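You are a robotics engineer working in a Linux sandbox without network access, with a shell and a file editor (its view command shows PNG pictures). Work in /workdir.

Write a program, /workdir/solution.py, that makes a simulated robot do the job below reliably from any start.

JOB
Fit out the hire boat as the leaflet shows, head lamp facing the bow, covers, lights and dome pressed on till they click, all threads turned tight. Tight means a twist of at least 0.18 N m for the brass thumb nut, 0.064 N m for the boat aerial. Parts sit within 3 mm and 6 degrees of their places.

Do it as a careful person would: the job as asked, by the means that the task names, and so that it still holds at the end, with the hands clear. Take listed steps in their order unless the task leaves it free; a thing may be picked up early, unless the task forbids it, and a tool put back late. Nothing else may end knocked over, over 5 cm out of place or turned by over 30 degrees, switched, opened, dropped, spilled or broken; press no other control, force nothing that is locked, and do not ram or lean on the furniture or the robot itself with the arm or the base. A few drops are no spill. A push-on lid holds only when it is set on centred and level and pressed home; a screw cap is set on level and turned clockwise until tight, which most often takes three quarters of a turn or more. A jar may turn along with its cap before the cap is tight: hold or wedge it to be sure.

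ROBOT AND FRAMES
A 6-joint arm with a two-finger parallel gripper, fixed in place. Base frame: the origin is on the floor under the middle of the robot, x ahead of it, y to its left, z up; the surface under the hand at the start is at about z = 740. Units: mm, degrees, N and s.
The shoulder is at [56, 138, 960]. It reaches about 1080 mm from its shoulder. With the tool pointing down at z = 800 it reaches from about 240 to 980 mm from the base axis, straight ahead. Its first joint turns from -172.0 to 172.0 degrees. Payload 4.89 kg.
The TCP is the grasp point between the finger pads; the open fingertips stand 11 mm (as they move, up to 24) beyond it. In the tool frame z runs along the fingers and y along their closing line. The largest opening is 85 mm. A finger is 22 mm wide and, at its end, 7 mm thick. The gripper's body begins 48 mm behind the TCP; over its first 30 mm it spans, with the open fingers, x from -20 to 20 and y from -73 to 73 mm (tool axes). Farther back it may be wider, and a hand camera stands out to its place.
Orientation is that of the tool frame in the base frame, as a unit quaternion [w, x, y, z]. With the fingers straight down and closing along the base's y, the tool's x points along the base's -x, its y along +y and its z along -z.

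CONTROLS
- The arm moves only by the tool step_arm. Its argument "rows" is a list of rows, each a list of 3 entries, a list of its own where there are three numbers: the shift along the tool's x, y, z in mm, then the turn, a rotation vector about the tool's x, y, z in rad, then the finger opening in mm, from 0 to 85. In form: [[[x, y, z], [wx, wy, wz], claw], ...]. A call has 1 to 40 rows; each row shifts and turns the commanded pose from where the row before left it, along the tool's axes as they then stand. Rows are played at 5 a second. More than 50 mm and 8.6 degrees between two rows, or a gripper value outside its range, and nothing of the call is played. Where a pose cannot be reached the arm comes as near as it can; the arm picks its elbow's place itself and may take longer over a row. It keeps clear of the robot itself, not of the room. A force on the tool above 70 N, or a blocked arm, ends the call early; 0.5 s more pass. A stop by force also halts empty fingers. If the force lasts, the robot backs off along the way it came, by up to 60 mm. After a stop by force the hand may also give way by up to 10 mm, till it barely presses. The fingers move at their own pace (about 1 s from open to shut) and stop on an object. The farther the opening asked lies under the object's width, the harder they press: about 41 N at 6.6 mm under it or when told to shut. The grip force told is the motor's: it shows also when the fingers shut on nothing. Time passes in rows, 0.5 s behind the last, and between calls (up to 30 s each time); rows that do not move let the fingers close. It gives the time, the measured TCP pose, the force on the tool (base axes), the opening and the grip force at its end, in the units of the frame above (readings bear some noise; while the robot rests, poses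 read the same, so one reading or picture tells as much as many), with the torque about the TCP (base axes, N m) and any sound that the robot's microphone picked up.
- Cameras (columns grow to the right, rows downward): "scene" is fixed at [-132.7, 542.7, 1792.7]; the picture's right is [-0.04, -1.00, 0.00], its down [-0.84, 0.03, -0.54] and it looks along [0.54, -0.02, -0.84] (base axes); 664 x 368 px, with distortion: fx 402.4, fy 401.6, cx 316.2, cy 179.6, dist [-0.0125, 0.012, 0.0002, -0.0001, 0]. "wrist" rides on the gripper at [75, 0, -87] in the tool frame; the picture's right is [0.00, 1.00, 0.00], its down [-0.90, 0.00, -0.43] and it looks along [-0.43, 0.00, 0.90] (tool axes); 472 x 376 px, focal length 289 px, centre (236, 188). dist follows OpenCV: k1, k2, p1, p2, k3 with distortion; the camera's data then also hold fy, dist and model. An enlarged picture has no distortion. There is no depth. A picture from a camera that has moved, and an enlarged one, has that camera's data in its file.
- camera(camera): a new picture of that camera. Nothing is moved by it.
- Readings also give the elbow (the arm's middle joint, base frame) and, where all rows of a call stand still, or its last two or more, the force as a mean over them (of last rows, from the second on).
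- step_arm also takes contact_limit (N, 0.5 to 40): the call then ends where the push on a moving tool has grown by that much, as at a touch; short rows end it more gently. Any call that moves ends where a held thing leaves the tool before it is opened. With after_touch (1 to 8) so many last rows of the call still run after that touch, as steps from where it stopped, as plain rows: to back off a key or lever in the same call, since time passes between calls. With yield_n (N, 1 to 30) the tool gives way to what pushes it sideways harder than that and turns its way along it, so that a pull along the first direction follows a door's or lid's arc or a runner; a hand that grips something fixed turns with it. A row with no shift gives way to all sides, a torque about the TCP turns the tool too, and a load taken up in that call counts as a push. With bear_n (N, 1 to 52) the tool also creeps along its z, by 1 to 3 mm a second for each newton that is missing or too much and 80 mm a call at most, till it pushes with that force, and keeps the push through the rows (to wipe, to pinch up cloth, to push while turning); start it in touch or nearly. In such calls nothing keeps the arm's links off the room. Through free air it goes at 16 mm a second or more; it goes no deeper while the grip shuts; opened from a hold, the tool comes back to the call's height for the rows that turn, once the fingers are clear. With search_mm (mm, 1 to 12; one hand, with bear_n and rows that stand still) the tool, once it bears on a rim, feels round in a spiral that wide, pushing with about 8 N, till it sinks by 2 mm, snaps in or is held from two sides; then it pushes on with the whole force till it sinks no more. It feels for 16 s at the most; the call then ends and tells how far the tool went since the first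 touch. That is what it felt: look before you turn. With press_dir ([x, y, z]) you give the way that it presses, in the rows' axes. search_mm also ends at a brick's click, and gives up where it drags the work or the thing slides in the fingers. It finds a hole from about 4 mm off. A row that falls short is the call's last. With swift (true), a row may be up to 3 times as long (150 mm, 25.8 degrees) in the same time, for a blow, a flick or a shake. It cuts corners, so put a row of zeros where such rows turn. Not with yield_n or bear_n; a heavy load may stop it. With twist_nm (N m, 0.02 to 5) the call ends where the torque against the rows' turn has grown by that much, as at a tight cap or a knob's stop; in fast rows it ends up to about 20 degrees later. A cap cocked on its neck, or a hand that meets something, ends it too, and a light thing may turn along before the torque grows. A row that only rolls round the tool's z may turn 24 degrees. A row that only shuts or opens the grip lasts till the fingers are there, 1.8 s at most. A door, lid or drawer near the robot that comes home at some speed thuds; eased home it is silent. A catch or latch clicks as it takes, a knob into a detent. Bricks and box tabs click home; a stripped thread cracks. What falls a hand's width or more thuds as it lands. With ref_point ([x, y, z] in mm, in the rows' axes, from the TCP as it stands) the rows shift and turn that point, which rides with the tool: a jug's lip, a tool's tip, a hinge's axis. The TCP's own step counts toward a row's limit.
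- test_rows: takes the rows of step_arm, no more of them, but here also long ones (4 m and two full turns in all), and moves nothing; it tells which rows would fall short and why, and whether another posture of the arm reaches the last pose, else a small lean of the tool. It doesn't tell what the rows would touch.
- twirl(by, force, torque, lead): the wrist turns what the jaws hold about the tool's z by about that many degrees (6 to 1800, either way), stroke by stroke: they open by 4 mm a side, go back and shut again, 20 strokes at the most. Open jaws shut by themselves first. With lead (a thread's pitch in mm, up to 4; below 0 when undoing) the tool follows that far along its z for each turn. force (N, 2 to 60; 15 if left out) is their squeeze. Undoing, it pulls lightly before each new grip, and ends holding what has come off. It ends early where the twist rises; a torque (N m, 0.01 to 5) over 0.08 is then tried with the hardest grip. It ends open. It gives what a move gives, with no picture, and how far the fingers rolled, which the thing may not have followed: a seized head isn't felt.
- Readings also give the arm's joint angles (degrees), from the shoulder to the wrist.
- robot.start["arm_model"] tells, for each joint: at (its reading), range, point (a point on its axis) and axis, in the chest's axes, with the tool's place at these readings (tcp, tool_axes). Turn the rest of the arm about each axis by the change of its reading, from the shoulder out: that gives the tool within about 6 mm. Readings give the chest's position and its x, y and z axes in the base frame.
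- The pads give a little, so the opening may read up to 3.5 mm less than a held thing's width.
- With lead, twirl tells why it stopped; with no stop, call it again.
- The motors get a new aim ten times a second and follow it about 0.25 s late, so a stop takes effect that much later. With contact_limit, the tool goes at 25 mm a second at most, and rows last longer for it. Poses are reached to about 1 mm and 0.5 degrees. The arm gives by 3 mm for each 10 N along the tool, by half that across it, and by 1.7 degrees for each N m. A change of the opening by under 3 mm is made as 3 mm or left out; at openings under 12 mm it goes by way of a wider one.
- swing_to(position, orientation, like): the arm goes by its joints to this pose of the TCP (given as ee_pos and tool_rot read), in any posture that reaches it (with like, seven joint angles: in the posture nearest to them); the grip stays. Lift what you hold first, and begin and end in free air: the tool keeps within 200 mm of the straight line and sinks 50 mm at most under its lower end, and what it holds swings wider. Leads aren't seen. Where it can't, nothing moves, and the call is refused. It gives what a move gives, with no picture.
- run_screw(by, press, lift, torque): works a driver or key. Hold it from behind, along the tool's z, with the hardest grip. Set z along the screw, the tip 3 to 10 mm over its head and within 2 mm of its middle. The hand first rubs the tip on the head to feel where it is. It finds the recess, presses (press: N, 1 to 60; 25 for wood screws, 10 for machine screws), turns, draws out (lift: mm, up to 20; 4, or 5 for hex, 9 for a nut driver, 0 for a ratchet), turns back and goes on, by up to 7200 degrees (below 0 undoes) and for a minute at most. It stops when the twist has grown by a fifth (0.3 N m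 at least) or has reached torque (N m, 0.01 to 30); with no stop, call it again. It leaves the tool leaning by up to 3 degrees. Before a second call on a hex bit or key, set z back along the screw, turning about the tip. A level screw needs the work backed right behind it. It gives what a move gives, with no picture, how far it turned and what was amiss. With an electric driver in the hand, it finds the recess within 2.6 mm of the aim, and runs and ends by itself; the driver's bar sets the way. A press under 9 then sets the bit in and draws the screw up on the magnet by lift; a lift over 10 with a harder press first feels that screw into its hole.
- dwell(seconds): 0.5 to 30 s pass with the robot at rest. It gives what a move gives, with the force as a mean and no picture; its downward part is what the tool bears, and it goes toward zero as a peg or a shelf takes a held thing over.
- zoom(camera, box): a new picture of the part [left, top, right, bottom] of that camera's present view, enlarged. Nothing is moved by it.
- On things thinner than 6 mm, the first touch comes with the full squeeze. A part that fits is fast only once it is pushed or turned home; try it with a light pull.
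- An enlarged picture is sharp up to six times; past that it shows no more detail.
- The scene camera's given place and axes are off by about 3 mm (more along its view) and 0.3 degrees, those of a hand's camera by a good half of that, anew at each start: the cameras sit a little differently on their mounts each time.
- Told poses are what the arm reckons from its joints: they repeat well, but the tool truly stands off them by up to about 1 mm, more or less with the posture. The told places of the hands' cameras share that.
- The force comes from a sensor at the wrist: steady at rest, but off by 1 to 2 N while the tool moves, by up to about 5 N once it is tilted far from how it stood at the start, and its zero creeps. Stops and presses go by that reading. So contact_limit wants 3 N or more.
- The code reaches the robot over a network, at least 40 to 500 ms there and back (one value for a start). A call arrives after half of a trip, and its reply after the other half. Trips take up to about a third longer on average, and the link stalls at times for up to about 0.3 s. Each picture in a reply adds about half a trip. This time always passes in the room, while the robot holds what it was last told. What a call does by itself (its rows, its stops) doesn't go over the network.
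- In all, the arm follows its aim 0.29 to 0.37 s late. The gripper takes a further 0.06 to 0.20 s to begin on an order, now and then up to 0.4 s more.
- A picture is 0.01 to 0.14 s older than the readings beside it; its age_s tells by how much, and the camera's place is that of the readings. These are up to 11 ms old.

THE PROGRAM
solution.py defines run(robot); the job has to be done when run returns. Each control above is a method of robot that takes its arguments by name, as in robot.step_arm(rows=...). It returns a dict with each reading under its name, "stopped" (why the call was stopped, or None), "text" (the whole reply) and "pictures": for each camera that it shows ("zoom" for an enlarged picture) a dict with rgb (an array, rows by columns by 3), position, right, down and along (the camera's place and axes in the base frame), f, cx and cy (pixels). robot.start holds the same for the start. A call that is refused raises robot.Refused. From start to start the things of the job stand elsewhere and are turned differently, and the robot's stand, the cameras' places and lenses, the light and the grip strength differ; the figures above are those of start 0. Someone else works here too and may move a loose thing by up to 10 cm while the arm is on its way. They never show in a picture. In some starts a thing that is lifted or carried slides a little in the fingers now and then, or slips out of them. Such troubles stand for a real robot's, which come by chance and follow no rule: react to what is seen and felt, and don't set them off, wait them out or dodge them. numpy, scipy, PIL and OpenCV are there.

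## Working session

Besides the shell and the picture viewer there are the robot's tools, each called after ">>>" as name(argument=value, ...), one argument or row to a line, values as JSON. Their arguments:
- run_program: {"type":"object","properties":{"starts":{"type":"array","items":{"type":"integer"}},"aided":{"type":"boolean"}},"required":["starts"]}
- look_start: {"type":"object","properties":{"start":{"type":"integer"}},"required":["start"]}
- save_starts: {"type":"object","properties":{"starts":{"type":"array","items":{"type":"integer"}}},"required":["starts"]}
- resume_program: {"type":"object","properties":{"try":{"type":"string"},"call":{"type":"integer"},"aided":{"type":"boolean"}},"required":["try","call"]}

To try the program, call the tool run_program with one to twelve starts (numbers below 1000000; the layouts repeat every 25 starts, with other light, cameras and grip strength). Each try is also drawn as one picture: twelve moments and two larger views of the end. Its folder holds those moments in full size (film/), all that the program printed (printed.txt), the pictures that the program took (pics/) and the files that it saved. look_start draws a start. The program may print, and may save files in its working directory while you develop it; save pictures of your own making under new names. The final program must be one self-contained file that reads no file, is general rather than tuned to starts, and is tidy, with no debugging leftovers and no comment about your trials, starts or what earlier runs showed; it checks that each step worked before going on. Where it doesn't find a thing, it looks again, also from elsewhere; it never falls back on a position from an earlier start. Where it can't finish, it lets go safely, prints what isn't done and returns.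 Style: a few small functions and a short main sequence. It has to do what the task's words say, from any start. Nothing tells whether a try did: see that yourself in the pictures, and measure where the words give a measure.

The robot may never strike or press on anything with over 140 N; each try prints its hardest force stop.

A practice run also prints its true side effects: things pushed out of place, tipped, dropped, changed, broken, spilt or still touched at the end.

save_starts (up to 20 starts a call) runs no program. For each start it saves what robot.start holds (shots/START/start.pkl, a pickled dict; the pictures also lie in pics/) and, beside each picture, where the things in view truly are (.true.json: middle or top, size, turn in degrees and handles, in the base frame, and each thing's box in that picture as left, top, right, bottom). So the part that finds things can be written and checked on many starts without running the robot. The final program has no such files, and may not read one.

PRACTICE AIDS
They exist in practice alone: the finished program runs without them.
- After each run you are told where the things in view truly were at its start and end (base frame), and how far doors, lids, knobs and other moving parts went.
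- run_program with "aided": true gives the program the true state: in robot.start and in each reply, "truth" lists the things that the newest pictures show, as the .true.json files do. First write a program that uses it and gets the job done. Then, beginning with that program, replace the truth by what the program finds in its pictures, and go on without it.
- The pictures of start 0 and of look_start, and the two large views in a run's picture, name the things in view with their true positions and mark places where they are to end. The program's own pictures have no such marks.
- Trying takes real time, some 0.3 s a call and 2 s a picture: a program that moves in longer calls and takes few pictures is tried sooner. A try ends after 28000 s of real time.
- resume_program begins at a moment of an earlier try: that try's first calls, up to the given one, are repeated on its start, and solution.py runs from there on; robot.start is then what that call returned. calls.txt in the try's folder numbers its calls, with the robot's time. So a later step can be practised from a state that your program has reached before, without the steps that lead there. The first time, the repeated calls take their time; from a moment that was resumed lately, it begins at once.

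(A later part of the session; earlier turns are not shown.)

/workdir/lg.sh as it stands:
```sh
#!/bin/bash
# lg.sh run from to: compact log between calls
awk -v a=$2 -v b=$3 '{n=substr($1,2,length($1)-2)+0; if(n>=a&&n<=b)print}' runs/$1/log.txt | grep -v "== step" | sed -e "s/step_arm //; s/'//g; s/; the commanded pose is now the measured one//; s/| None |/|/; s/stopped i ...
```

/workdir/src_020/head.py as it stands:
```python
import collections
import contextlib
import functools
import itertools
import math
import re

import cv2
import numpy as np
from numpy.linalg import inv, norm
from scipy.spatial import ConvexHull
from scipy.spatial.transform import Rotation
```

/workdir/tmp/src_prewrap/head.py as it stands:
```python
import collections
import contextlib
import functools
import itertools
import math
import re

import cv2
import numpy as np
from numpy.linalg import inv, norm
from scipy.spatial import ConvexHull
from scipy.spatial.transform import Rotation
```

>>> run_program(
  starts=[201,202,205,206,208,210,216,218,219,221,223,224],
  aided=true,
)

```text
start 201: the program ran to its end; ended at 1982 s after 930 calls; force stops 0; side effects: none; picture: runs/032_start201/film.png
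truly, at the start (base frame, mm): hire boat hull middle [591.0, 383.0, 827.0], turned -43.0 degrees; boat power pack middle [773.0, 84.0, 763.0], turned 77.0 degrees; boat power pack middle [869.0, -65.0, 763.0], turned 166.0 degrees; radio receiver middle [1059.0, 233.0, 760.0], turned 101.0 degrees; speed controller middle [841.0, 168.0, 760.0], turned 150.0 degrees; drive motor middle [546.0, 638.0, 764.0], turned 161.0 degrees; drive motor middle [164.0, 690.0, 764.0], turned 28.0 degrees; bait hopper middle [374.0, 595.0, 767.0], turned -135.0 degrees; bait hopper middle [416.0, 812.0, 767.0], turned 148.0 degrees; boat cowl middle [373.0, 367.0, 761.0], turned -43.0 degrees; boat handle middle [551.0, 156.0, 761.0], turned -17.0 degrees; motor cover middle [111.0, 612.0, 760.0], turned -10.0 degrees; motor cover middle [216.0, 595.0, 760.0], turned 125.0 degrees; brass thumb nut middle [925.0, 240.0, 748.0], turned 123.0 degrees; brass thumb nut middle [877.0, 127.0, 748.0], turned 134.0 degrees; red side light middle [768.0, 463.0, 751.0], turned -57.0 degrees
truly, at the end (base frame, mm): hire boat hull middle [589.0, 382.0, 827.0], turned -43.0 degrees; bait hopper middle [520.0, 352.0, 827.0], turned -42.0 degrees; bait hopper middle [614.0, 452.0, 827.0], turned -43.0 degrees; boat cowl middle [571.0, 399.0, 846.0], turned -42.0 degrees; boat handle middle [568.0, 402.0, 879.0], turned -43.0 degrees; motor cover middle [412.0, 452.0, 845.0], turned -143.0 degrees; motor cover middle [504.0, 552.0, 845.0], turned -158.0 degrees; brass thumb nut middle [629.0, 344.0, 908.0], turned 5.0 degrees; brass thumb nut middle [504.0, 459.0, 908.0], turned 90.0 degrees; red side light middle [704.0, 374.0, 840.0], turned -38.0 degrees; green side light middle [607.0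, 268.0, 839.0], turned 125.0 degrees; head lamp middle [720.0, 261.0, 840.0], turned -43.0 degrees; boat aerial middle [436.0, 522.0, 903.0], turned 160.0 degrees; positioning dome middle [474.0, 486.0, 869.0], turned 44.0 degrees

start 202: the program ran to its end; ended at 1633 s after 828 calls; force stops 0; side effects: none; picture: runs/032_start202/film.png
truly, at the start (base frame, mm): hire boat hull middle [544.0, 479.0, 827.0], turned -46.0 degrees; boat power pack middle [795.0, 326.0, 763.0], turned 179.0 degrees; boat power pack middle [928.0, 82.0, 763.0], turned -79.0 degrees; radio receiver middle [679.0, 166.0, 760.0], turned 40.0 degrees; speed controller middle [848.0, 197.0, 760.0], turned 146.0 degrees; drive motor middle [662.0, 577.0, 764.0], turned -25.0 degrees; drive motor middle [136.0, 689.0, 764.0], turned 143.0 degrees; bait hopper middle [473.0, 806.0, 767.0], turned 52.0 degrees; bait hopper middle [344.0, 719.0, 767.0], turned 55.0 degrees; boat cowl middle [338.0, 409.0, 761.0], turned -59.0 degrees; boat handle middle [560.0, 181.0, 761.0], turned -55.0 degrees; motor cover middle [107.0, 757.0, 760.0], turned -28.0 degrees; motor cover middle [219.0, 805.0, 760.0], turned -71.0 degrees; brass thumb nut middle [870.0, 253.0, 748.0], turned -127.0 degrees; brass thumb nut middle [667.0, 43.0, 748.0], turned -52.0 degrees; red side light middle [758.0, 61.0, 751.0], turned -12.0 degrees
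truly, at the end (base frame, mm): hire boat hull middle [544.0, 476.0, 827.0], turned -46.0 degrees; bait hopper middle [573.0, 546.0, 827.0], turned 134.0 degrees; bait hopper middle [473.0, 449.0, 827.0], turned -46.0 degrees; boat cowl middle [527.0, 494.0, 846.0], turned -46.0 degrees; boat handle middle [523.0, 497.0, 879.0], turned 134.0 degrees; motor cover middle [371.0, 556.0, 845.0], turned -148.0 degrees; motor cover middle [468.0, 651.0, 845.0], turned 3.0 degrees; brass thumb nut middle [582.0, 436.0, 908.0], turned 109.0 degrees; brass thumb nut middle [463.0, 558.0, 908.0], turned -102.0 degrees; red side light middle [658.0, 462.0, 840.0], turned -41.0 degrees; green side light middle [555.0, 361.0, 840.0], turned 119.0 degrees; head lamp middle [668.0, 348.0, 840.0], turned -46.0 degrees; boat aerial middle [399.0, 625.0, 903.0], turned -140.0 degrees; positioning dome middle [436.0, 587.0, 869.0], turned 26.0 degrees
speed controller: something isn't where it was seen

start 205: the program ran to its end; ended at 2082 s after 964 calls; force stops 0; side effects: none; picture: runs/032_start205/film.png
truly, at the start (base frame, mm): hire boat hull middle [669.0, 324.0, 827.0], turned -45.0 degrees; boat power pack middle [1057.0, -17.0, 763.0], turned -162.0 degrees; boat power pack middle [868.0, -21.0, 763.0], turned -176.0 degrees; radio receiver middle [836.0, 129.0, 760.0], turned -139.0 degrees; speed controller middle [830.0, -128.0, 760.0], turned -162.0 degrees; drive motor middle [439.0, 728.0, 764.0], turned 180.0 degrees; drive motor middle [506.0, 541.0, 764.0], turned 153.0 degrees; bait hopper middle [223.0, 534.0, 767.0], turned 26.0 degrees; bait hopper middle [600.0, 674.0, 767.0], turned 33.0 degrees; boat cowl middle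 [477.0, 299.0, 761.0], turned -46.0 degrees; boat handle middle [638.0, 85.0, 761.0], turned -31.0 degrees; motor cover middle [419.0, 493.0, 760.0], turned -128.0 degrees; motor cover middle [338.0, 578.0, 760.0], turned -52.0 degrees; brass thumb nut middle [929.0, 291.0, 748.0], turned 107.0 degrees; brass thumb nut middle [907.0, 53.0, 748.0], turned -23.0 degrees; red side light middle [924.0, -183.0, 751.0], turned -76.0 degrees
truly, at the end (base frame, mm): hire boat hull middle [656.0, 319.0, 827.0], turned -48.0 degrees; bait hopper middle [585.0, 295.0, 827.0], turned -48.0 degrees; bait hopper middle [687.0, 388.0, 827.0], turned 132.0 degrees; boat cowl middle [638.0, 339.0, 846.0], turned -48.0 degrees; boat handle middle [636.0, 341.0, 879.0], turned -48.0 degrees; motor cover middle [487.0, 407.0, 845.0], turned -114.0 degrees; motor cover middle [588.0, 497.0, 845.0], turned -10.0 degrees; brass thumb nut middle [579.0, 405.0, 908.0], turned -66.0 degrees; brass thumb nut middle [693.0, 278.0, 908.0], turned -144.0 degrees; red side light middle [770.0, 301.0, 840.0], turned -174.0 degrees; green side light middle [662.0, 204.0, 840.0], turned 31.0 degrees; head lamp middle [775.0, 187.0, 840.0], turned -49.0 degrees; boat aerial middle [517.0, 474.0, 903.0], turned -19.0 degrees; positioning dome middle [551.0, 435.0, 869.0], turned 98.0 degrees
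head lamp: it lies otherwise than planned for
red light: something isn't where it was seen

start 206: the program ran to its end; ended at 2342 s after 1042 calls; force stops 0; side effects: none; picture: runs/032_start206/film.png
truly, at the start (base frame, mm): hire boat hull middle [371.0, -443.0, 827.0], turned -137.0 degrees; boat power pack middle [275.0, -762.0, 763.0], turned -48.0 degrees; boat power pack middle [57.0, -909.0, 763.0], turned -21.0 degrees; radio receiver middle [121.0, -623.0, 760.0], turned 76.0 degrees; speed controller middle [363.0, -727.0, 760.0], turned 26.0 degrees; drive motor middle [540.0, -554.0, 764.0], turned -117.0 degrees; drive motor middle [705.0, -30.0, 764.0], turned 45.0 degrees; bait hopper middle [696.0, -157.0, 767.0], turned -126.0 degrees; bait hopper middle [847.0, -353.0, 767.0], turned 95.0 degrees; boat cowl middle [334.0, -235.0, 761.0], turned -131.0 degrees; boat handle middle [138.0, -415.0, 761.0], turned -122.0 degrees; motor cover middle [679.0, -475.0, 760.0], turned -97.0 degrees; motor cover middle [557.0, -49.0, 760.0], turned -118.0 degrees; brass thumb nut middle [66.0, -669.0, 748.0], turned -60.0 degrees; brass thumb nut middle [38.0, -616.0, 748.0], turned 110.0 degrees; red side light middle [169.0, -768.0, 751.0], turned -54.0 degrees
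truly, at the end (base frame, mm): hire boat hull middle [369.0, -444.0, 827.0], turned -137.0 degrees; bait hopper middle [438.0, -475.0, 827.0], turned -138.0 degrees; bait hopper middle [345.0, -373.0, 827.0], turned -137.0 degrees; boat cowl middle [388.0, -427.0, 846.0], turned -137.0 degrees; boat handle middle [390.0, -424.0, 879.0], turned 43.0 degrees; motor cover middle [454.0, -273.0, 845.0], turned -13.0 degrees; motor cover middle [546.0, -374.0, 845.0], turned -61.0 degrees; brass thumb nut middle [454.0, -366.0, 908.0], turned -95.0 degrees; brass thumb nut middle [329.0, -481.0, 908.0], turned 6.0 degrees; green side light middle [254.0, -452.0, 840.0], turned -55.0 degrees; head lamp middle [238.0, -564.0, 840.0], turned -137.0 degrees; boat aerial middle [522.0, -303.0, 903.0], turned 106.0 degrees; positioning dome middle [483.0, -339.0, 869.0], turned -33.0 degrees
speed controller: it slipped out of the fingers
motor cover: it slipped out of the fingers

start 208: the program ran to its end; ended at 2030 s after 866 calls; force stops 0; side effects: none; picture: runs/032_start208/film.png
truly, at the start (base frame, mm): hire boat hull middle [693.0, 424.0, 827.0], turned -43.0 degrees; boat power pack middle [804.0, -23.0, 763.0], turned 65.0 degrees; boat power pack middle [955.0, 267.0, 763.0], turned 126.0 degrees; radio receiver middle [1046.0, 162.0, 760.0], turned -108.0 degrees; speed controller middle [863.0, 165.0, 760.0], turned -177.0 degrees; drive motor middle [295.0, 635.0, 764.0], turned -119.0 degrees; drive motor middle [261.0, 780.0, 764.0], turned 168.0 degrees; bait hopper middle [549.0, 744.0, 767.0], turned -19.0 degrees; bait hopper middle [406.0, 709.0, 767.0], turned 155.0 degrees; boat cowl middle [549.0, 339.0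, 761.0], turned -45.0 degrees; boat handle middle [644.0, 133.0, 761.0], turned -40.0 degrees; motor cover middle [247.0, 577.0, 760.0], turned 31.0 degrees; motor cover middle [457.0, 583.0, 760.0], turned -143.0 degrees; brass thumb nut middle [893.0, 16.0, 748.0], turned 160.0 degrees; brass thumb nut middle [915.0, 107.0, 748.0], turned 40.0 degrees; red side light middle [758.0, 148.0, 751.0], turned -159.0 degrees
truly, at the end (base frame, mm): hire boat hull middle [693.0, 422.0, 827.0], turned -43.0 degrees; bait hopper middle [625.0, 393.0, 827.0], turned 137.0 degrees; bait hopper middle [719.0, 494.0, 827.0], turned -43.0 degrees; boat cowl middle [675.0, 440.0, 846.0], turned -43.0 degrees; boat handle middle [671.0, 443.0, 879.0], turned -43.0 degrees; motor cover middle [517.0, 494.0, 845.0], turned -118.0 degrees; motor cover middle [610.0, 594.0, 845.0], turned -21.0 degrees; brass thumb nut middle [609.0, 501.0, 908.0], turned 117.0 degrees; brass thumb nut middle [734.0, 385.0, 908.0], turned -78.0 degrees; red side light middle [808.0, 413.0, 840.0], turned 56.0 degrees; green side light middle [710.0, 308.0, 840.0], turned 163.0 degrees; head lamp middle [823.0, 301.0, 840.0], turned -43.0 degrees; boat aerial middle [541.0, 564.0, 903.0], turned -17.0 degrees; positioning dome middle [580.0, 529.0, 869.0], turned 62.0 degrees

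start 210: the program ran to its end; ended at 1754 s after 842 calls; force stops 0; side effects: none; picture: runs/032_start210/film.png
truly, at the start (base frame, mm): hire boat hull middle [658.0, 410.0, 827.0], turned -41.0 degrees; boat power pack middle [880.0, -58.0, 763.0], turned -35.0 degrees; boat power pack middle [965.0, -33.0, 763.0], turned -147.0 degrees; radio receiver middle [945.0, 133.0, 760.0], turned 178.0 degrees; speed controller middle [828.0, 26.0, 760.0], turned 151.0 degrees; drive motor middle [460.0, 798.0, 764.0], turned 8.0 degrees; drive motor middle [608.0, 742.0, 764.0], turned 77.0 degrees; bait hopper middle [506.0, 687.0, 767.0], turned 25.0 degrees; bait hopper middle [346.0, 778.0, 767.0], turned -47.0 degrees; boat cowl middle [315.0, 434.0, 761.0], turned 137.0 degrees; boat handle middle [560.0, 273.0, 761.0], turned 126.0 degrees; motor cover middle [297.0, 620.0, 760.0], turned -15.0 degrees; motor cover middle [190.0, 696.0, 760.0], turned -29.0 degrees; brass thumb nut middle [938.0, 51.0, 748.0], turned -104.0 degrees; brass thumb nut middle [747.0, 119.0, 748.0], turned 167.0 degrees; red side light middle [901.0, 261.0, 751.0], turned -41.0 degrees
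truly, at the end (base frame, mm): hire boat hull middle [658.0, 408.0, 827.0], turned -40.0 degrees; bait hopper middle [679.0, 480.0, 827.0], turned -40.0 degrees; bait hopper middle [591.0, 374.0, 827.0], turned -39.0 degrees; boat cowl middle [639.0, 425.0, 846.0], turned -40.0 degrees; boat handle middle [635.0, 427.0, 879.0], turned 140.0 degrees; motor cover middle [564.0, 574.0, 845.0], turned 35.0 degrees; motor cover middle [478.0, 470.0, 845.0], turned -54.0 degrees; brass thumb nut middle [569.0, 482.0, 908.0], turned -31.0 degrees; brass thumb nut middle [700.0, 373.0, 908.0], turned 52.0 degrees; red side light middle [773.0, 406.0, 840.0], turned 23.0 degrees; green side light middle [681.0, 295.0, 840.0], turned 54.0 degrees; head lamp middle [795.0, 294.0, 840.0], turned -40.0 degrees; boat aerial middle [498.0, 541.0, 903.0], turned -11.0 degrees; positioning dome middle [539.0, 508.0, 869.0], turned -109.0 degrees

start 216: the program ran to its end; ended at 1893 s after 888 calls; force stops 0; side effects: none; picture: runs/032_start216/film.png
truly, at the start (base frame, mm): hire boat hull middle [668.0, 315.0, 827.0], turned -45.0 degrees; boat power pack middle [859.0, 81.0, 763.0], turned -30.0 degrees; boat power pack middle [951.0, 19.0, 763.0], turned 1.0 degrees; radio receiver middle [846.0, -85.0, 760.0], turned -55.0 degrees; speed controller middle [1025.0, 208.0, 760.0], turned 3.0 degrees; drive motor middle [293.0, 576.0, 764.0], turned -69.0 degrees; drive motor middle [302.0, 497.0, 764.0], turned -110.0 degrees; bait hopper middle [581.0, 652.0, 767.0], turned -33.0 degrees; bait hopper middle [368.0, 674.0, 767.0], turned -26.0 degrees; boat cowl middle [434.0, 280.0, 761.0], turned -49.0 degrees; boat handle middle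 [604.0, 57.0, 761.0], turned 142.0 degrees; motor cover middle [476.0, 611.0, 760.0], turned 21.0 degrees; motor cover middle [206.0, 509.0, 760.0], turned -73.0 degrees; brass thumb nut middle [794.0, 3.0, 748.0], turned 17.0 degrees; brass thumb nut middle [683.0, 99.0, 748.0], turned 69.0 degrees; red side light middle [1077.0, 142.0, 751.0], turned 11.0 degrees
truly, at the end (base frame, mm): hire boat hull middle [667.0, 308.0, 827.0], turned -45.0 degrees; bait hopper middle [693.0, 379.0, 827.0], turned -45.0 degrees; bait hopper middle [597.0, 281.0, 827.0], turned 136.0 degrees; boat cowl middle [649.0, 326.0, 846.0], turned -45.0 degrees; boat handle middle [645.0, 330.0, 879.0], turned -45.0 degrees; motor cover middle [492.0, 385.0, 845.0], turned 20.0 degrees; motor cover middle [588.0, 482.0, 845.0], turned -44.0 degrees; brass thumb nut middle [585.0, 389.0, 908.0], turned 28.0 degrees; brass thumb nut middle [706.0, 270.0, 908.0], turned -8.0 degrees; red side light middle [781.0, 296.0, 840.0], turned -116.0 degrees; green side light middle [680.0, 194.0, 840.0], turned -148.0 degrees; head lamp middle [793.0, 183.0, 840.0], turned -45.0 degrees; boat aerial middle [519.0, 455.0, 903.0], turned -62.0 degrees; positioning dome middle [557.0, 417.0, 869.0], turned 137.0 degrees
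speed controller: it lies otherwise than planned for
green light: it lies otherwise than planned for
green light: it lies otherwise than planned for
red light: something isn't where it was seen

start 218: the program ran to its end; ended at 1794 s after 795 calls; force stops 0; side effects: none; picture: runs/032_start218/film.png
truly, at the start (base frame, mm): hire boat hull middle [532.0, 376.0, 827.0], turned -46.0 degrees; boat power pack middle [923.0, 165.0, 763.0], turned -38.0 degrees; boat power pack middle [779.0, 32.0, 763.0], turned -140.0 degrees; radio receiver middle [778.0, 246.0, 760.0], turned 35.0 degrees; speed controller middle [895.0, 242.0, 760.0], turned -51.0 degrees; drive motor middle [153.0, 741.0, 764.0], turned -47.0 degrees; drive motor middle [448.0, 756.0, 764.0], turned -122.0 degrees; bait hopper middle [322.0, 576.0, 767.0], turned 23.0 degrees; bait hopper middle [287.0, 812.0, 767.0], turned -61.0 degrees; boat cowl middle [309.0, 348.0, 761.0], turned -44.0 degrees; boat handle middle [474.0, 135.0, 761.0], turned 144.0 degrees; motor cover middle [102.0, 631.0, 760.0], turned 16.0 degrees; motor cover middle [124.0, 510.0, 760.0], turned 138.0 degrees; brass thumb nut middle [765.0, 139.0, 748.0], turned 91.0 degrees; brass thumb nut middle [625.0, 52.0, 748.0], turned -3.0 degrees; red side light middle [768.0, 396.0, 751.0], turned -2.0 degrees
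truly, at the end (base frame, mm): hire boat hull middle [525.0, 376.0, 827.0], turned -49.0 degrees; bait hopper middle [454.0, 353.0, 827.0], turned 131.0 degrees; bait hopper middle [558.0, 444.0, 827.0], turned 131.0 degrees; boat cowl middle [509.0, 394.0, 846.0], turned -50.0 degrees; boat handle middle [505.0, 399.0, 879.0], turned -50.0 degrees; motor cover middle [461.0, 555.0, 845.0], turned 71.0 degrees; motor cover middle [358.0, 467.0, 845.0], turned 13.0 degrees; brass thumb nut middle [450.0, 463.0, 908.0], turned 143.0 degrees; brass thumb nut middle [561.0, 334.0, 908.0], turned -111.0 degrees; red side light middle [638.0, 354.0, 840.0], turned -151.0 degrees; green side light middle [529.0, 260.0, 840.0], turned 176.0 degrees; head lamp middle [641.0, 240.0, 840.0], turned -50.0 degrees; boat aerial middle [390.0, 534.0, 903.0], turned -157.0 degrees; positioning dome middle [425.0, 493.0, 869.0], turned -169.0 degrees

start 219: the program ran to its end; ended at 1754 s after 764 calls; force stops 0; side effects: none; picture: runs/032_start219/film.png
truly, at the start (base frame, mm): hire boat hull middle [655.0, -24.0, 827.0], turned 89.0 degrees; boat power pack middle [681.0, -405.0, 763.0], turned 65.0 degrees; boat power pack middle [579.0, -308.0, 763.0], turned 144.0 degrees; radio receiver middle [424.0, -461.0, 760.0], turned 119.0 degrees; speed controller middle [632.0, -617.0, 760.0], turned 81.0 degrees; drive motor middle [488.0, 517.0, 764.0], turned 179.0 degrees; drive motor middle [538.0, 410.0, 764.0], turned 126.0 degrees; bait hopper middle [663.0, 268.0, 767.0], turned -26.0 degrees; bait hopper middle [701.0, 446.0, 767.0], turned 99.0 degrees; boat cowl middle [456.0, 58.0, 761.0], turned -80.0 degrees; boat handle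 middle [441.0, -276.0, 761.0], turned -88.0 degrees; motor cover middle [446.0, 367.0, 760.0], turned 156.0 degrees; motor cover middle [395.0, 475.0, 760.0], turned 139.0 degrees; brass thumb nut middle [765.0, -597.0, 748.0], turned 86.0 degrees; brass thumb nut middle [448.0, -141.0, 748.0], turned -157.0 degrees; red side light middle [387.0, -135.0, 751.0], turned -120.0 degrees
truly, at the end (base frame, mm): hire boat hull middle [655.0, -23.0, 827.0], turned 89.0 degrees; bait hopper middle [585.0, -52.0, 827.0], turned 88.0 degrees; bait hopper middle [724.0, -55.0, 827.0], turned -91.0 degrees; boat cowl middle [654.0, -48.0, 846.0], turned 89.0 degrees; boat handle middle [654.0, -52.0, 879.0], turned 89.0 degrees; motor cover middle [720.0, -202.0, 845.0], turned 140.0 degrees; motor cover middle [584.0, -200.0, 845.0], turned 93.0 degrees; brass thumb nut middle [653.0, -138.0, 908.0], turned -70.0 degrees; brass thumb nut middle [656.0, 32.0, 908.0], turned -50.0 degrees; red side light middle [584.0, 68.0, 839.0], turned 60.0 degrees; green side light middle [728.0, 65.0, 839.0], turned -30.0 degrees; head lamp middle [658.0, 155.0, 840.0], turned 89.0 degrees; boat aerial middle [651.0, -231.0, 903.0], turned -26.0 degrees; positioning dome middle [652.0, -178.0, 869.0], turned 2.0 degrees; leaflet middle [909.0, -379.0, 873.0], turned -87.0 degrees

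start 221: the program ran to its end; ended at 1814 s after 877 calls; force stops 0; side effects: none; picture: runs/032_start221/film.png
truly, at the start (base frame, mm): hire boat hull middle [670.0, 368.0, 827.0], turned -45.0 degrees; boat power pack middle [1063.0, 200.0, 763.0], turned -20.0 degrees; boat power pack middle [919.0, 230.0, 763.0], turned 40.0 degrees; radio receiver middle [942.0, 113.0, 760.0], turned 25.0 degrees; speed controller middle [859.0, 443.0, 760.0], turned 65.0 degrees; drive motor middle [265.0, 546.0, 764.0], turned 60.0 degrees; bait hopper middle [541.0, 681.0, 767.0], turned -4.0 degrees; bait hopper middle [480.0, 816.0, 767.0], turned -168.0 degrees; boat cowl middle [448.0, 340.0, 761.0], turned -45.0 degrees; boat handle middle [664.0, 142.0, 761.0], turned -43.0 degrees; motor cover middle [385.0, 530.0, 760.0], turned -47.0 degrees; motor cover middle [240.0, 626.0, 760.0], turned -47.0 degrees; brass thumb nut middle [872.0, 165.0, 748.0], turned 22.0 degrees; brass thumb nut middle [677.0, 56.0, 748.0], turned 14.0 degrees; red side light middle [888.0, 356.0, 751.0], turned -143.0 degrees; green side light middle [794.0, 78.0, 751.0], turned -142.0 degrees
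truly, at the end (base frame, mm): hire boat hull middle [668.0, 367.0, 827.0], turned -45.0 degrees; bait hopper middle [599.0, 340.0, 827.0], turned 135.0 degrees; bait hopper middle [696.0, 437.0, 827.0], turned -45.0 degrees; boat cowl middle [651.0, 385.0, 846.0], turned -45.0 degrees; boat handle middle [647.0, 388.0, 879.0], turned 135.0 degrees; motor cover middle [494.0, 445.0, 845.0], turned -167.0 degrees; motor cover middle [590.0, 541.0, 845.0], turned 27.0 degrees; brass thumb nut middle [587.0, 448.0, 908.0], turned 93.0 degrees; brass thumb nut middle [707.0, 328.0, 908.0], turned -105.0 degrees; red side light middle [783.0, 355.0, 840.0], turned 42.0 degrees; green side light middle [681.0, 253.0, 839.0], turned 167.0 degrees; head lamp middle [794.0, 242.0, 840.0], turned -45.0 degrees; boat aerial middle [521.0, 514.0, 903.0], turned -34.0 degrees; positioning dome middle [558.0, 477.0, 869.0], turned -20.0 degrees
drive motor: the fingers did not close on it

start 223: the program ran to its end; ended at 2334 s after 1088 calls; force stops 0; side effects: none; picture: runs/032_start223/film.png
truly, at the start (base frame, mm): hire boat hull middle [741.0, 520.0, 827.0], turned 51.0 degrees; boat power pack middle [1118.0, 19.0, 763.0], turned 13.0 degrees; boat power pack middle [824.0, 155.0, 763.0], turned 29.0 degrees; radio receiver middle [977.0, 27.0, 760.0], turned -28.0 degrees; speed controller middle [808.0, -69.0, 760.0], turned 138.0 degrees; drive motor middle [385.0, 522.0, 764.0], turned -107.0 degrees; drive motor middle [171.0, 585.0, 764.0], turned -171.0 degrees; bait hopper middle [569.0, 708.0, 767.0], turned -20.0 degrees; bait hopper middle [286.0, 527.0, 767.0], turned 34.0 degrees; boat cowl middle [515.0, 292.0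, 761.0], turned 121.0 degrees; boat handle middle [824.0, 12.0, 761.0], turned -37.0 degrees; motor cover middle [249.0, 621.0, 760.0], turned -27.0 degrees; motor cover middle [331.0, 676.0, 760.0], turned -11.0 degrees; brass thumb nut middle [954.0, 211.0, 748.0], turned -76.0 degrees; brass thumb nut middle [1044.0, 71.0, 748.0], turned 167.0 degrees; red side light middle [848.0, 355.0, 751.0], turned -167.0 degrees
truly, at the end (base frame, mm): hire boat hull middle [592.0, 447.0, 827.0], turned 51.0 degrees; bait hopper middle [627.0, 380.0, 827.0], turned 51.0 degrees; bait hopper middle [520.0, 468.0, 827.0], turned -129.0 degrees; boat cowl middle [577.0, 429.0, 846.0], turned 51.0 degrees; boat handle middle [573.0, 423.0, 879.0], turned -129.0 degrees; motor cover middle [533.0, 266.0, 845.0], turned 84.0 degrees; motor cover middle [428.0, 351.0, 845.0], turned -5.0 degrees; brass thumb nut middle [627.0, 490.0, 908.0], turned 61.0 degrees; brass thumb nut middle [520.0, 358.0, 908.0], turned -62.0 degrees; red side light middle [593.0, 562.0, 840.0], turned 63.0 degrees; green side light middle [705.0, 472.0, 839.0], turned -18.0 degrees; head lamp middle [704.0, 586.0, 840.0], turned 51.0 degrees; boat aerial middle [462.0, 285.0, 903.0], turned -145.0 degrees; positioning dome middle [495.0, 328.0, 869.0], turned 77.0 degrees
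power pack: the fingers did not close on it
cowl: it slipped out of the fingers
thumb nut: it slipped out of the fingers
hopper: it slipped out of the fingers
head lamp: it lies otherwise than planned for

start 224: the program ran to its end; ended at 1944 s after 911 calls; force stops 0; side effects: none; picture: runs/032_start224/film.png
truly, at the start (base frame, mm): hire boat hull middle [654.0, 398.0, 827.0], turned -48.0 degrees; boat power pack middle [1001.0, 137.0, 763.0], turned 123.0 degrees; boat power pack middle [987.0, 56.0, 763.0], turned 136.0 degrees; radio receiver middle [929.0, 258.0, 760.0], turned 42.0 degrees; speed controller middle [895.0, 74.0, 760.0], turned 27.0 degrees; drive motor middle [681.0, 645.0, 764.0], turned 46.0 degrees; drive motor middle [236.0, 567.0, 764.0], turned 165.0 degrees; bait hopper middle [456.0, 657.0, 767.0], turned 43.0 degrees; bait hopper middle [343.0, 722.0, 767.0], turned -44.0 degrees; boat cowl middle [484.0, 334.0, 761.0], turned -47.0 degrees; boat handle middle [642.0, 114.0, 761.0], turned -38.0 degrees; motor cover middle [203.0, 662.0, 760.0], turned 60.0 degrees; motor cover middle [359.0, 502.0, 760.0], turned 131.0 degrees; brass thumb nut middle [873.0, -81.0, 748.0], turned -75.0 degrees; brass thumb nut middle [877.0, 208.0, 748.0], turned 157.0 degrees; red side light middle [1042.0, 300.0, 751.0], turned 52.0 degrees
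truly, at the end (base frame, mm): hire boat hull middle [651.0, 399.0, 827.0], turned -49.0 degrees; bait hopper middle [683.0, 467.0, 827.0], turned 131.0 degrees; bait hopper middle [579.0, 376.0, 827.0], turned 131.0 degrees; boat cowl middle [634.0, 418.0, 846.0], turned -48.0 degrees; boat handle middle [632.0, 422.0, 879.0], turned -49.0 degrees; motor cover middle [585.0, 577.0, 845.0], turned 132.0 degrees; motor cover middle [483.0, 488.0, 845.0], turned 8.0 degrees; brass thumb nut middle [575.0, 485.0, 908.0], turned 12.0 degrees; brass thumb nut middle [688.0, 358.0, 908.0], turned 39.0 degrees; red side light middle [765.0, 379.0, 840.0], turned 22.0 degrees; green side light middle [657.0, 284.0, 840.0], turned 30.0 degrees; head lamp middle [769.0, 265.0, 840.0], turned -48.0 degrees; boat aerial middle [514.0, 555.0, 903.0], turned -68.0 degrees; positioning dome middle [548.0, 515.0, 869.0], turned 38.0 degrees
power pack: it lies otherwise than planned for
```

```bash
cd /workdir; cp -r src src_032; grep -A14 "red light up" runs/032_start206/log.txt | tail -12 | cut -c1-170; for r in runs/032_*; do r=${r#runs/}; echo "== $r"; ./lg.sh $r 0 99999 | grep -e "bear_n: 32, search" -e "seated?" -e "bear_n: 52" -e "overview" -e "EXC" -e "tighten from" | sed 's/ F \[[^]]*\]//' | cut -c1-125 | awk '/tighten/{t=t" "$4"/"$6;next}{print}END{print t}'; done
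```

```text
[982]     step_arm {'contact_limit': 5} dz=8.3 F [0.2, -1.9, 2.0] M [0.31, 0.0, 0.01] w 22.9 | stopped in row 6: CONTACT | 
[983]     step_arm {'bear_n': 16} dz=4.7 F [-0.6, 2.5, 16.0] M [0.33, 0.08, 0.02] w 22.9 | None | 
[984]     step_arm {'bear_n': 24} dz=0.0 F [-0.7, 2.3, 19.3] M [0.46, 0.1, 0.01] w 22.9 | None | heard: snap
[985]     step_arm {'bear_n': 1} dz=0.0 F [0.3, -1.9, 1.1] M [0.29, 0.02, 0.01] w 22.9 | None | 
[990] == step 18 begins after call 990
[993] dome up at [ 138. -695.  741.] mount tilt 0 w 36 cost 3 skew 0 clock 2254.5 real 3002
[1004]   gauge* [-0.1 -0.3 -0.4 -0.  -0.   0. ] sup 0.78 w 36.0
[1008]   hull [ 0.1  1.1 -0.3  0.  -0.   0. ] sup 0.87
[1018]     step_arm {'contact_limit': 5} dz=8.6 F [0.1, -1.7, 1.0] M [0.3, 0.02, 0.02] w 36.0 | stopped in row 5: CONTACT | 
[1019]     step_arm {'bear_n': 10, 'search_mm': 3.5} dz=2.6 F [-0.1, -1.3, 2.2] M [0.23, 0.04, 0.03] w 36.0 | stopped in row 5: it sank and bears again, or is held from t
[1020]     step_arm {'bear_n': 1} dz=2.7 F [0.3, -1.8, 0.6] M [0.28, 0.03, 0.03] w 36.0 | None | 
[1021]     step_arm {'contact_limit': 5} dz=2.6 F [0.4, -1.8, 1.3] M [0.28, 0.03, 0.02] w 36.0 | stopped in row 3: CONTACT | 
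== 032_start201
[909] {bear_n: 32, search_mm: 3.5} dz=-2.0 w 35.7 | row 5: SANK | went: [-0.2, -0.3, 0.1]
[921] seated? True 8
 29.4/29.8 29.5/29.8 123.2/123.5
== 032_start202
[327] overview [1. 3. 0.] sup 0.85 3
[567] overview [ 1.7 0.4 -0.1] sup 0.58 3
[663] overview [ 0.1 -0.3 -0. ] sup 0.64 3
[697] overview [-0. -0.4 0. ] sup 0.63 3
[731] overview [ 0.1 -0.4 0. ] sup 0.62 3
[775] overview [ 0.8 -0.4 -0.1] sup 0.63 3
[812] {bear_n: 32, search_mm: 3.5} dz=-0.0 w 36.0 | row 5: SANK | went: [0.6, -1.1, 0.0]
 29.2/29.8 29.9/29.8 123.8/123.5
== 032_start205
[603] overview [-2.6 -7. 0.2] sup 0.84 3
[606] seated? True 8
[795] seated? True 8
 29.9/29.8 29.7/29.8 123.0/123.5
== 032_start206
[1026] {bear_n: 32, search_mm: 3.5} dz=0.9 w 36.0 | row 5: SANK | went: [1.8, -0.8, 0.0]
 29.0/29.8 29.1/29.8 123.1/123.5
== 032_start208
 29.5/29.8 29.9/29.8 123.9/123.5
== 032_start210
[478] seated? True 8
 29.5/29.8 30.0/29.8 124.1/123.5
== 032_start216
[357] overview [-0.3 4.3 -0.1] sup 0.88 3
[722] overview [ 0.2 -3.3 -0.4] sup 0.79 3
 29.6/29.8 28.4/29.8 125.9/123.5
== 032_start218
[524] overview [-3.1 -4.4 -2.9] sup 0.77 3
 30.2/29.8 29.6/29.8 124.5/123.5
== 032_start219
[700] overview [-0.2 -0.2 0. ] sup 0.67 3
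 29.1/29.8 28.9/29.8 122.9/123.5
== 032_start221
 29.5/29.8 28.6/29.8 124.7/123.5
== 032_start223
[370] overview [ 1.4 -3. -0. ] sup 0.85 3
 29.2/29.8 29.7/29.8 124.0/123.5
== 032_start224
[895] {bear_n: 32, search_mm: 3.5} dz=2.8 w 36.0 | row 5: SANK | went: [-2.6, -0.2, 0.1]
 29.4/29.8 29.0/29.8 123.9/123.5
```

```bash
cd /workdir; ./lg.sh 032_start201 900 935 | sed 's/ F \[[^]]*\]//' | cut -c1-130; echo; ./lg.sh 032_start205 570 606 | sed 's/ F \[[^]]*\]//' | cut -c1-130; echo; ./lg.sh 032_start205 765 796 | sed 's/ F \[[^]]*\]//' | cut -c1-130; echo; ./lg.sh 032_start210 450 479 | sed 's/ F \[[^]]*\]//' | cut -c1-130; echo; ./lg.sh 032_start218 490 525 | sed 's/ F \[[^]]*\]//' | cut -c1-130
```

```text
[901] {cl: 5} dz=8.4 w 36.0 | row 6: CONTACT | 
[902] {bear_n: 10, search_mm: 3.5} dz=2.5 w 36.0 | row 5: SANK | went: [-4.9, -3.4, 0.1]
[903] {bear_n: 1} dz=2.5 w 36.0 | 
[904] {cl: 5} dz=2.5 w 36.0 | row 3: CONTACT | 
[905] {bear_n: 16} dz=2.3 w 36.0 | 
[906] {bear_n: 24} dz=2.2 w 36.0 | 
[907] {bear_n: 32} dz=-2.3 w 35.7 | 
[908] {bear_n: 1} dz=-1.9 w 35.7 | 
[909] {bear_n: 32, search_mm: 3.5} dz=-2.0 w 35.7 | row 5: SANK | went: [-0.2, -0.3, 0.1]
[910] {bear_n: 1} dz=-1.9 w 35.7 | 
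[921] seated? True 8
[923] {cl: 5} dz=19.8 w 0.0 | row 15: CONTACT | 
[924] {bear_n: 30} dz=18.6 w 0.0 | heard: snap
[925] {bear_n: 1} dz=18.8 w 0.0 | 
[930] end clock 1981.5 real 2962.269671201706

[571] hopper up at [601. 675. 741.] mount tilt 3 w 2.9 cost 0.0 skew 0 clock 1383.2 real 2068
[582] gauge* [-1. 0.5 1. -1.2 0. 0. ] sup 0.83 w 2.9
[585] gauge [ 0.1 -0.2 0.1 -0.3 1.1 -0. ] sup 0.83 w 2.9
[586] hull [-0.7 0.4 1.3 -0. 0.1 -0.5] sup 0.93
[592] {cl: 5} dz=22.6 w 2.9 | row 6: CONTACT | 
[593] {bear_n: 10, search_mm: 3.5} dz=-2.8 w 3.2 | went: [-6.7, -2.0, -2.4]
[594] {bear_n: 1} dz=-2.7 w 3.2 | 
[595] {cl: 5} dz=-2.7 w 3.2 | 
[603] overview [-2.6 -7. 0.2] sup 0.84 3
[606] seated? True 8

[768] gauge* [-0.1 -0.1 0.2 0. -0. 0. ] sup 0.95 w 22.8
[772] hull [-1. 0.3 0.1 -0. 0. 0.1] sup 0.71
[778] {cl: 5} dz=9.2 w 22.8 | row 5: CONTACT | 
[779] {bear_n: 10, search_mm: 3.5} dz=5.0 w 22.8 | went: [-4.7, -0.4, -2.9]
[780] {bear_n: 1} dz=5.0 w 22.8 | 
[781] {cl: 5} dz=5.0 w 22.8 | row 3: CONTACT | 
[782] {bear_n: 16} dz=4.4 w 22.8 | 
[783] {bear_n: 24} dz=-0.6 w 22.8 | heard: snap
[784] {bear_n: 1} dz=-0.6 w 22.8 | 
[795] seated? True 8

[460] {cl: 5} dz=11.8 w 8.1 | row 6: CONTACT | 
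[461] {bear_n: 10, search_mm: 3.5} dz=11.5 w 7.3 | went: [-1.3, -0.4, -0.4]
[462] {bear_n: 1} dz=10.9 w 7.3 | 
[463] {cl: 5} dz=2.1 w 7.6 | row 6: CONTACT | 
[463] tighten from 124.1 planned 123.5
[466] twirl {by: 1080, torque: 0.096} dz=0.0 w 13.2 | fingers rolled: 1020.0 / strokes: 7
[467] twirl {by: 1080, torque: 0.096} dz=-0.2 w 13.2 | TWIST | fingers rolled: 38.0 / strokes: 2
[478] seated? True 8

[492] hopper up at [287. 811. 741.] mount tilt 3 w 2.9 cost 0.0 skew 0 clock 1241.3 real 2016
[503] gauge* [-0.1 -0.1 1.6 -1.3 0. -0. ] sup 0.86 w 2.7
[506] gauge [ 0.2 0.3 0.4 -0.3 1.5 -0. ] sup 0.89 w 2.7
[507] hull [-0.6 0.8 1.2 -0. 0.1 -0.6] sup 0.72
[511] hull [-0.5 -0. -1.2 0. -0.1 -0.1] sup 0.76
[513] {cl: 5} dz=23.4 w 2.7 | row 5: CONTACT | 
[514] {bear_n: 10, search_mm: 3.5} dz=-1.1 w 3.1 | went: [-1.4, -2.7, -1.8]
[515] {bear_n: 1} dz=-0.2 w 3.1 | 
[516] {cl: 5} dz=-0.1 w 3.1 | row 2: CONTACT | 
[524] overview [-3.1 -4.4 -2.9] sup 0.77 3
[524] hopper up at [323. 575. 741.] mount tilt 3 w 2.9 cost 0.0 skew 0 clock 1311.0 real 2120
```

```bash
cd /workdir; python3 - <<'P'
s=open('src/head.py').read()
doc='''"""Fit out the hire boat.

The hull, the leaflet and the parts are found by laying models of their edges and colours on the pictures.
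In the leaflet's order each part is stood upright or brought nearer if need be, gripped, measured in the
fingers, aligned over its seat, lowered by feel, pressed or screwed home, and checked in a picture.
"""
'''
open('src/head.py','w').write(doc+s)
P
./build.sh; head -24 solution.py; sed -n '/^def insert/,/^def move_aside/p' solution.py; awk 'length>120' solution.py; python3 -c "import solution"; grep -c -e "truth" -e "pickle" -e "open(" solution.py; cp solution.py final_033.py; cp -r src src_033
```

```text
"""Fit out the hire boat.

The hull, the leaflet and the parts are found by laying models of their edges and colours on the pictures.
In the leaflet's order each part is stood upright or brought nearer if need be, gripped, measured in the
fingers, aligned over its seat, lowered by feel, pressed or screwed home, and checked in a picture.
"""
import collections
import contextlib
import copy
import functools
import itertools
import math
import operator
import re

import cv2
import numpy as np
from numpy.linalg import inv, norm
from scipy.spatial import ConvexHull
from scipy.spatial.transform import Rotation


# ---------------------------------------------------------------- geometry

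def insert(arm, world, step):
    """Carry the held part to its seat and lower it onto it; returns the seat's pose in the hull's frame."""
    hover = step.entry + 25
    targets = [(blindness(arm, world, shift(0, 0, step.entry + 6) @ T), T) for _, T in seats(world, step)]
    seat = inv(world.hull) @ bring(arm, world, targets, hover, 5)
    for _ in range(2):
        tool, arm.clicked = align(arm, world, seat, step.entry + 6), False
        if lower(arm, tool, step):
            return seat
        arm.follow(lifted(arm.tool, tool[2, 3] + hover - arm.tool[2, 3]), pace=8)
    raise Trouble("it doesn't go in")


def upright_at(arm, point):
    """The tool's pose at that point with the fingers straight down, headed as they are now."""
    return shift(*point) @ turn("z", heading(arm.tool[:, 1]) - 90) @ DOWN


def press(arm, forces, **options):
    """Whether a click is heard while pushing ever harder; then the push is eased off."""
    for force in forces:
        if not arm.clicked:
            arm.bear(force, **options)
    arm.bear(1)
    return arm.clicked


def snap(arm):
    """Whether the held part clicks home, if need be after feeling for the peg, on whose top it may bear."""
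    return press(arm, (16, 24, 32)) or press(arm, (32,), search_mm=3.5)


def press_top(arm, world, top):
    """Whether the part with its top at that point clicks home under the closed fingers, which can push harder."""
    tool, arm.opening = upright_at(arm, top + (0, 0, fingertip(0))), 0
    travel(arm, world, *lifted(tool, 25))
    arm.follow(lifted(tool, -4), pace=2, contact_limit=5)
    press(arm, (30, 42, 52, 52))
    withdraw(arm)
    return arm.clicked


def tighten(arm, step):
    """Whether the part, gripped deep from straight above, turns till the twist rises at once on a further try."""
    frame, width = step.kind.holds[0]
    height = min(inv(arm.in_hand)[2, 3], frame[2, 3] + fingertip(width) - 11)
    tool = upright_at(arm, moved(arm.tool @ arm.in_hand, (0, 0, height)))
    let_go(arm)
    arm.follow([tool], pace=2)
    for _ in range(8):
        reply = arm.robot.twirl(by=1080, force=20, torque=1.5 * step.twist, lead=0.8)
        if "twist" in (arm.note(reply) or "") and float(re.search(r"rolled: (\S+)", reply["text"])[1]) < 60:
            return True
    return False


def seated(arm, world, thing, rise):
    """Whether a picture from here shows the part that high on its seat, or else closer ones from other sides."""
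    def shown(view):
        T, others = world.hull @ seat, world.bodies([thing])
        offset = fit(shape, [view], lambda x, _: shift(*x) @ T, (1, 1, 1), (3, 2, 1.5, 1), others)
        return norm(offset) < 6 and support(shape, shift(*offset) @ T, view, others) > 0.35
    shape, seat = thing.kind.shape, shift(0, 0, rise) @ thing.seat
    if shown(sighting(arm, thing.kind, world.hull @ seat)):
        return True
    check_hull(arm, world)
    middle = moved(world.hull @ seat, shape.middle)
    return any(shown(view) for side in (0, 120, 240)
               for view in look_at(arm, world, middle, 300, 30, side, shape.radius + 20))


def mount(arm, world, step):
    """Put the held part on its seat, fix it there, and see that it has stayed."""
    thing, seat = arm.held, insert(arm, world, step)
    fixed = tighten(arm, step) if step.twist else not step.click or snap(arm)
    top = np.r_[(arm.tool @ arm.in_hand)[:2, 3], (world.hull @ seat)[2, 3] + thing.shape.high[2]]
    let_go(arm)
    thing.seat = seat
    withdraw(arm)
    for presses_left in (2, 1, 0):
        if not seated(arm, world, thing, 0 if fixed else step.slack / 2):
            thing.seat, thing.last_seen = None, (world.hull @ seat)[:3, 3]
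            raise Trouble("it isn't on its seat")
        if fixed:
            return
        if step.twist or not presses_left:
            raise Trouble("it doesn't get tight" if step.twist else "no click was heard")
        fixed = press_top(arm, world, top)


def move_aside(arm, world, thing, grip, rotation):
0
```

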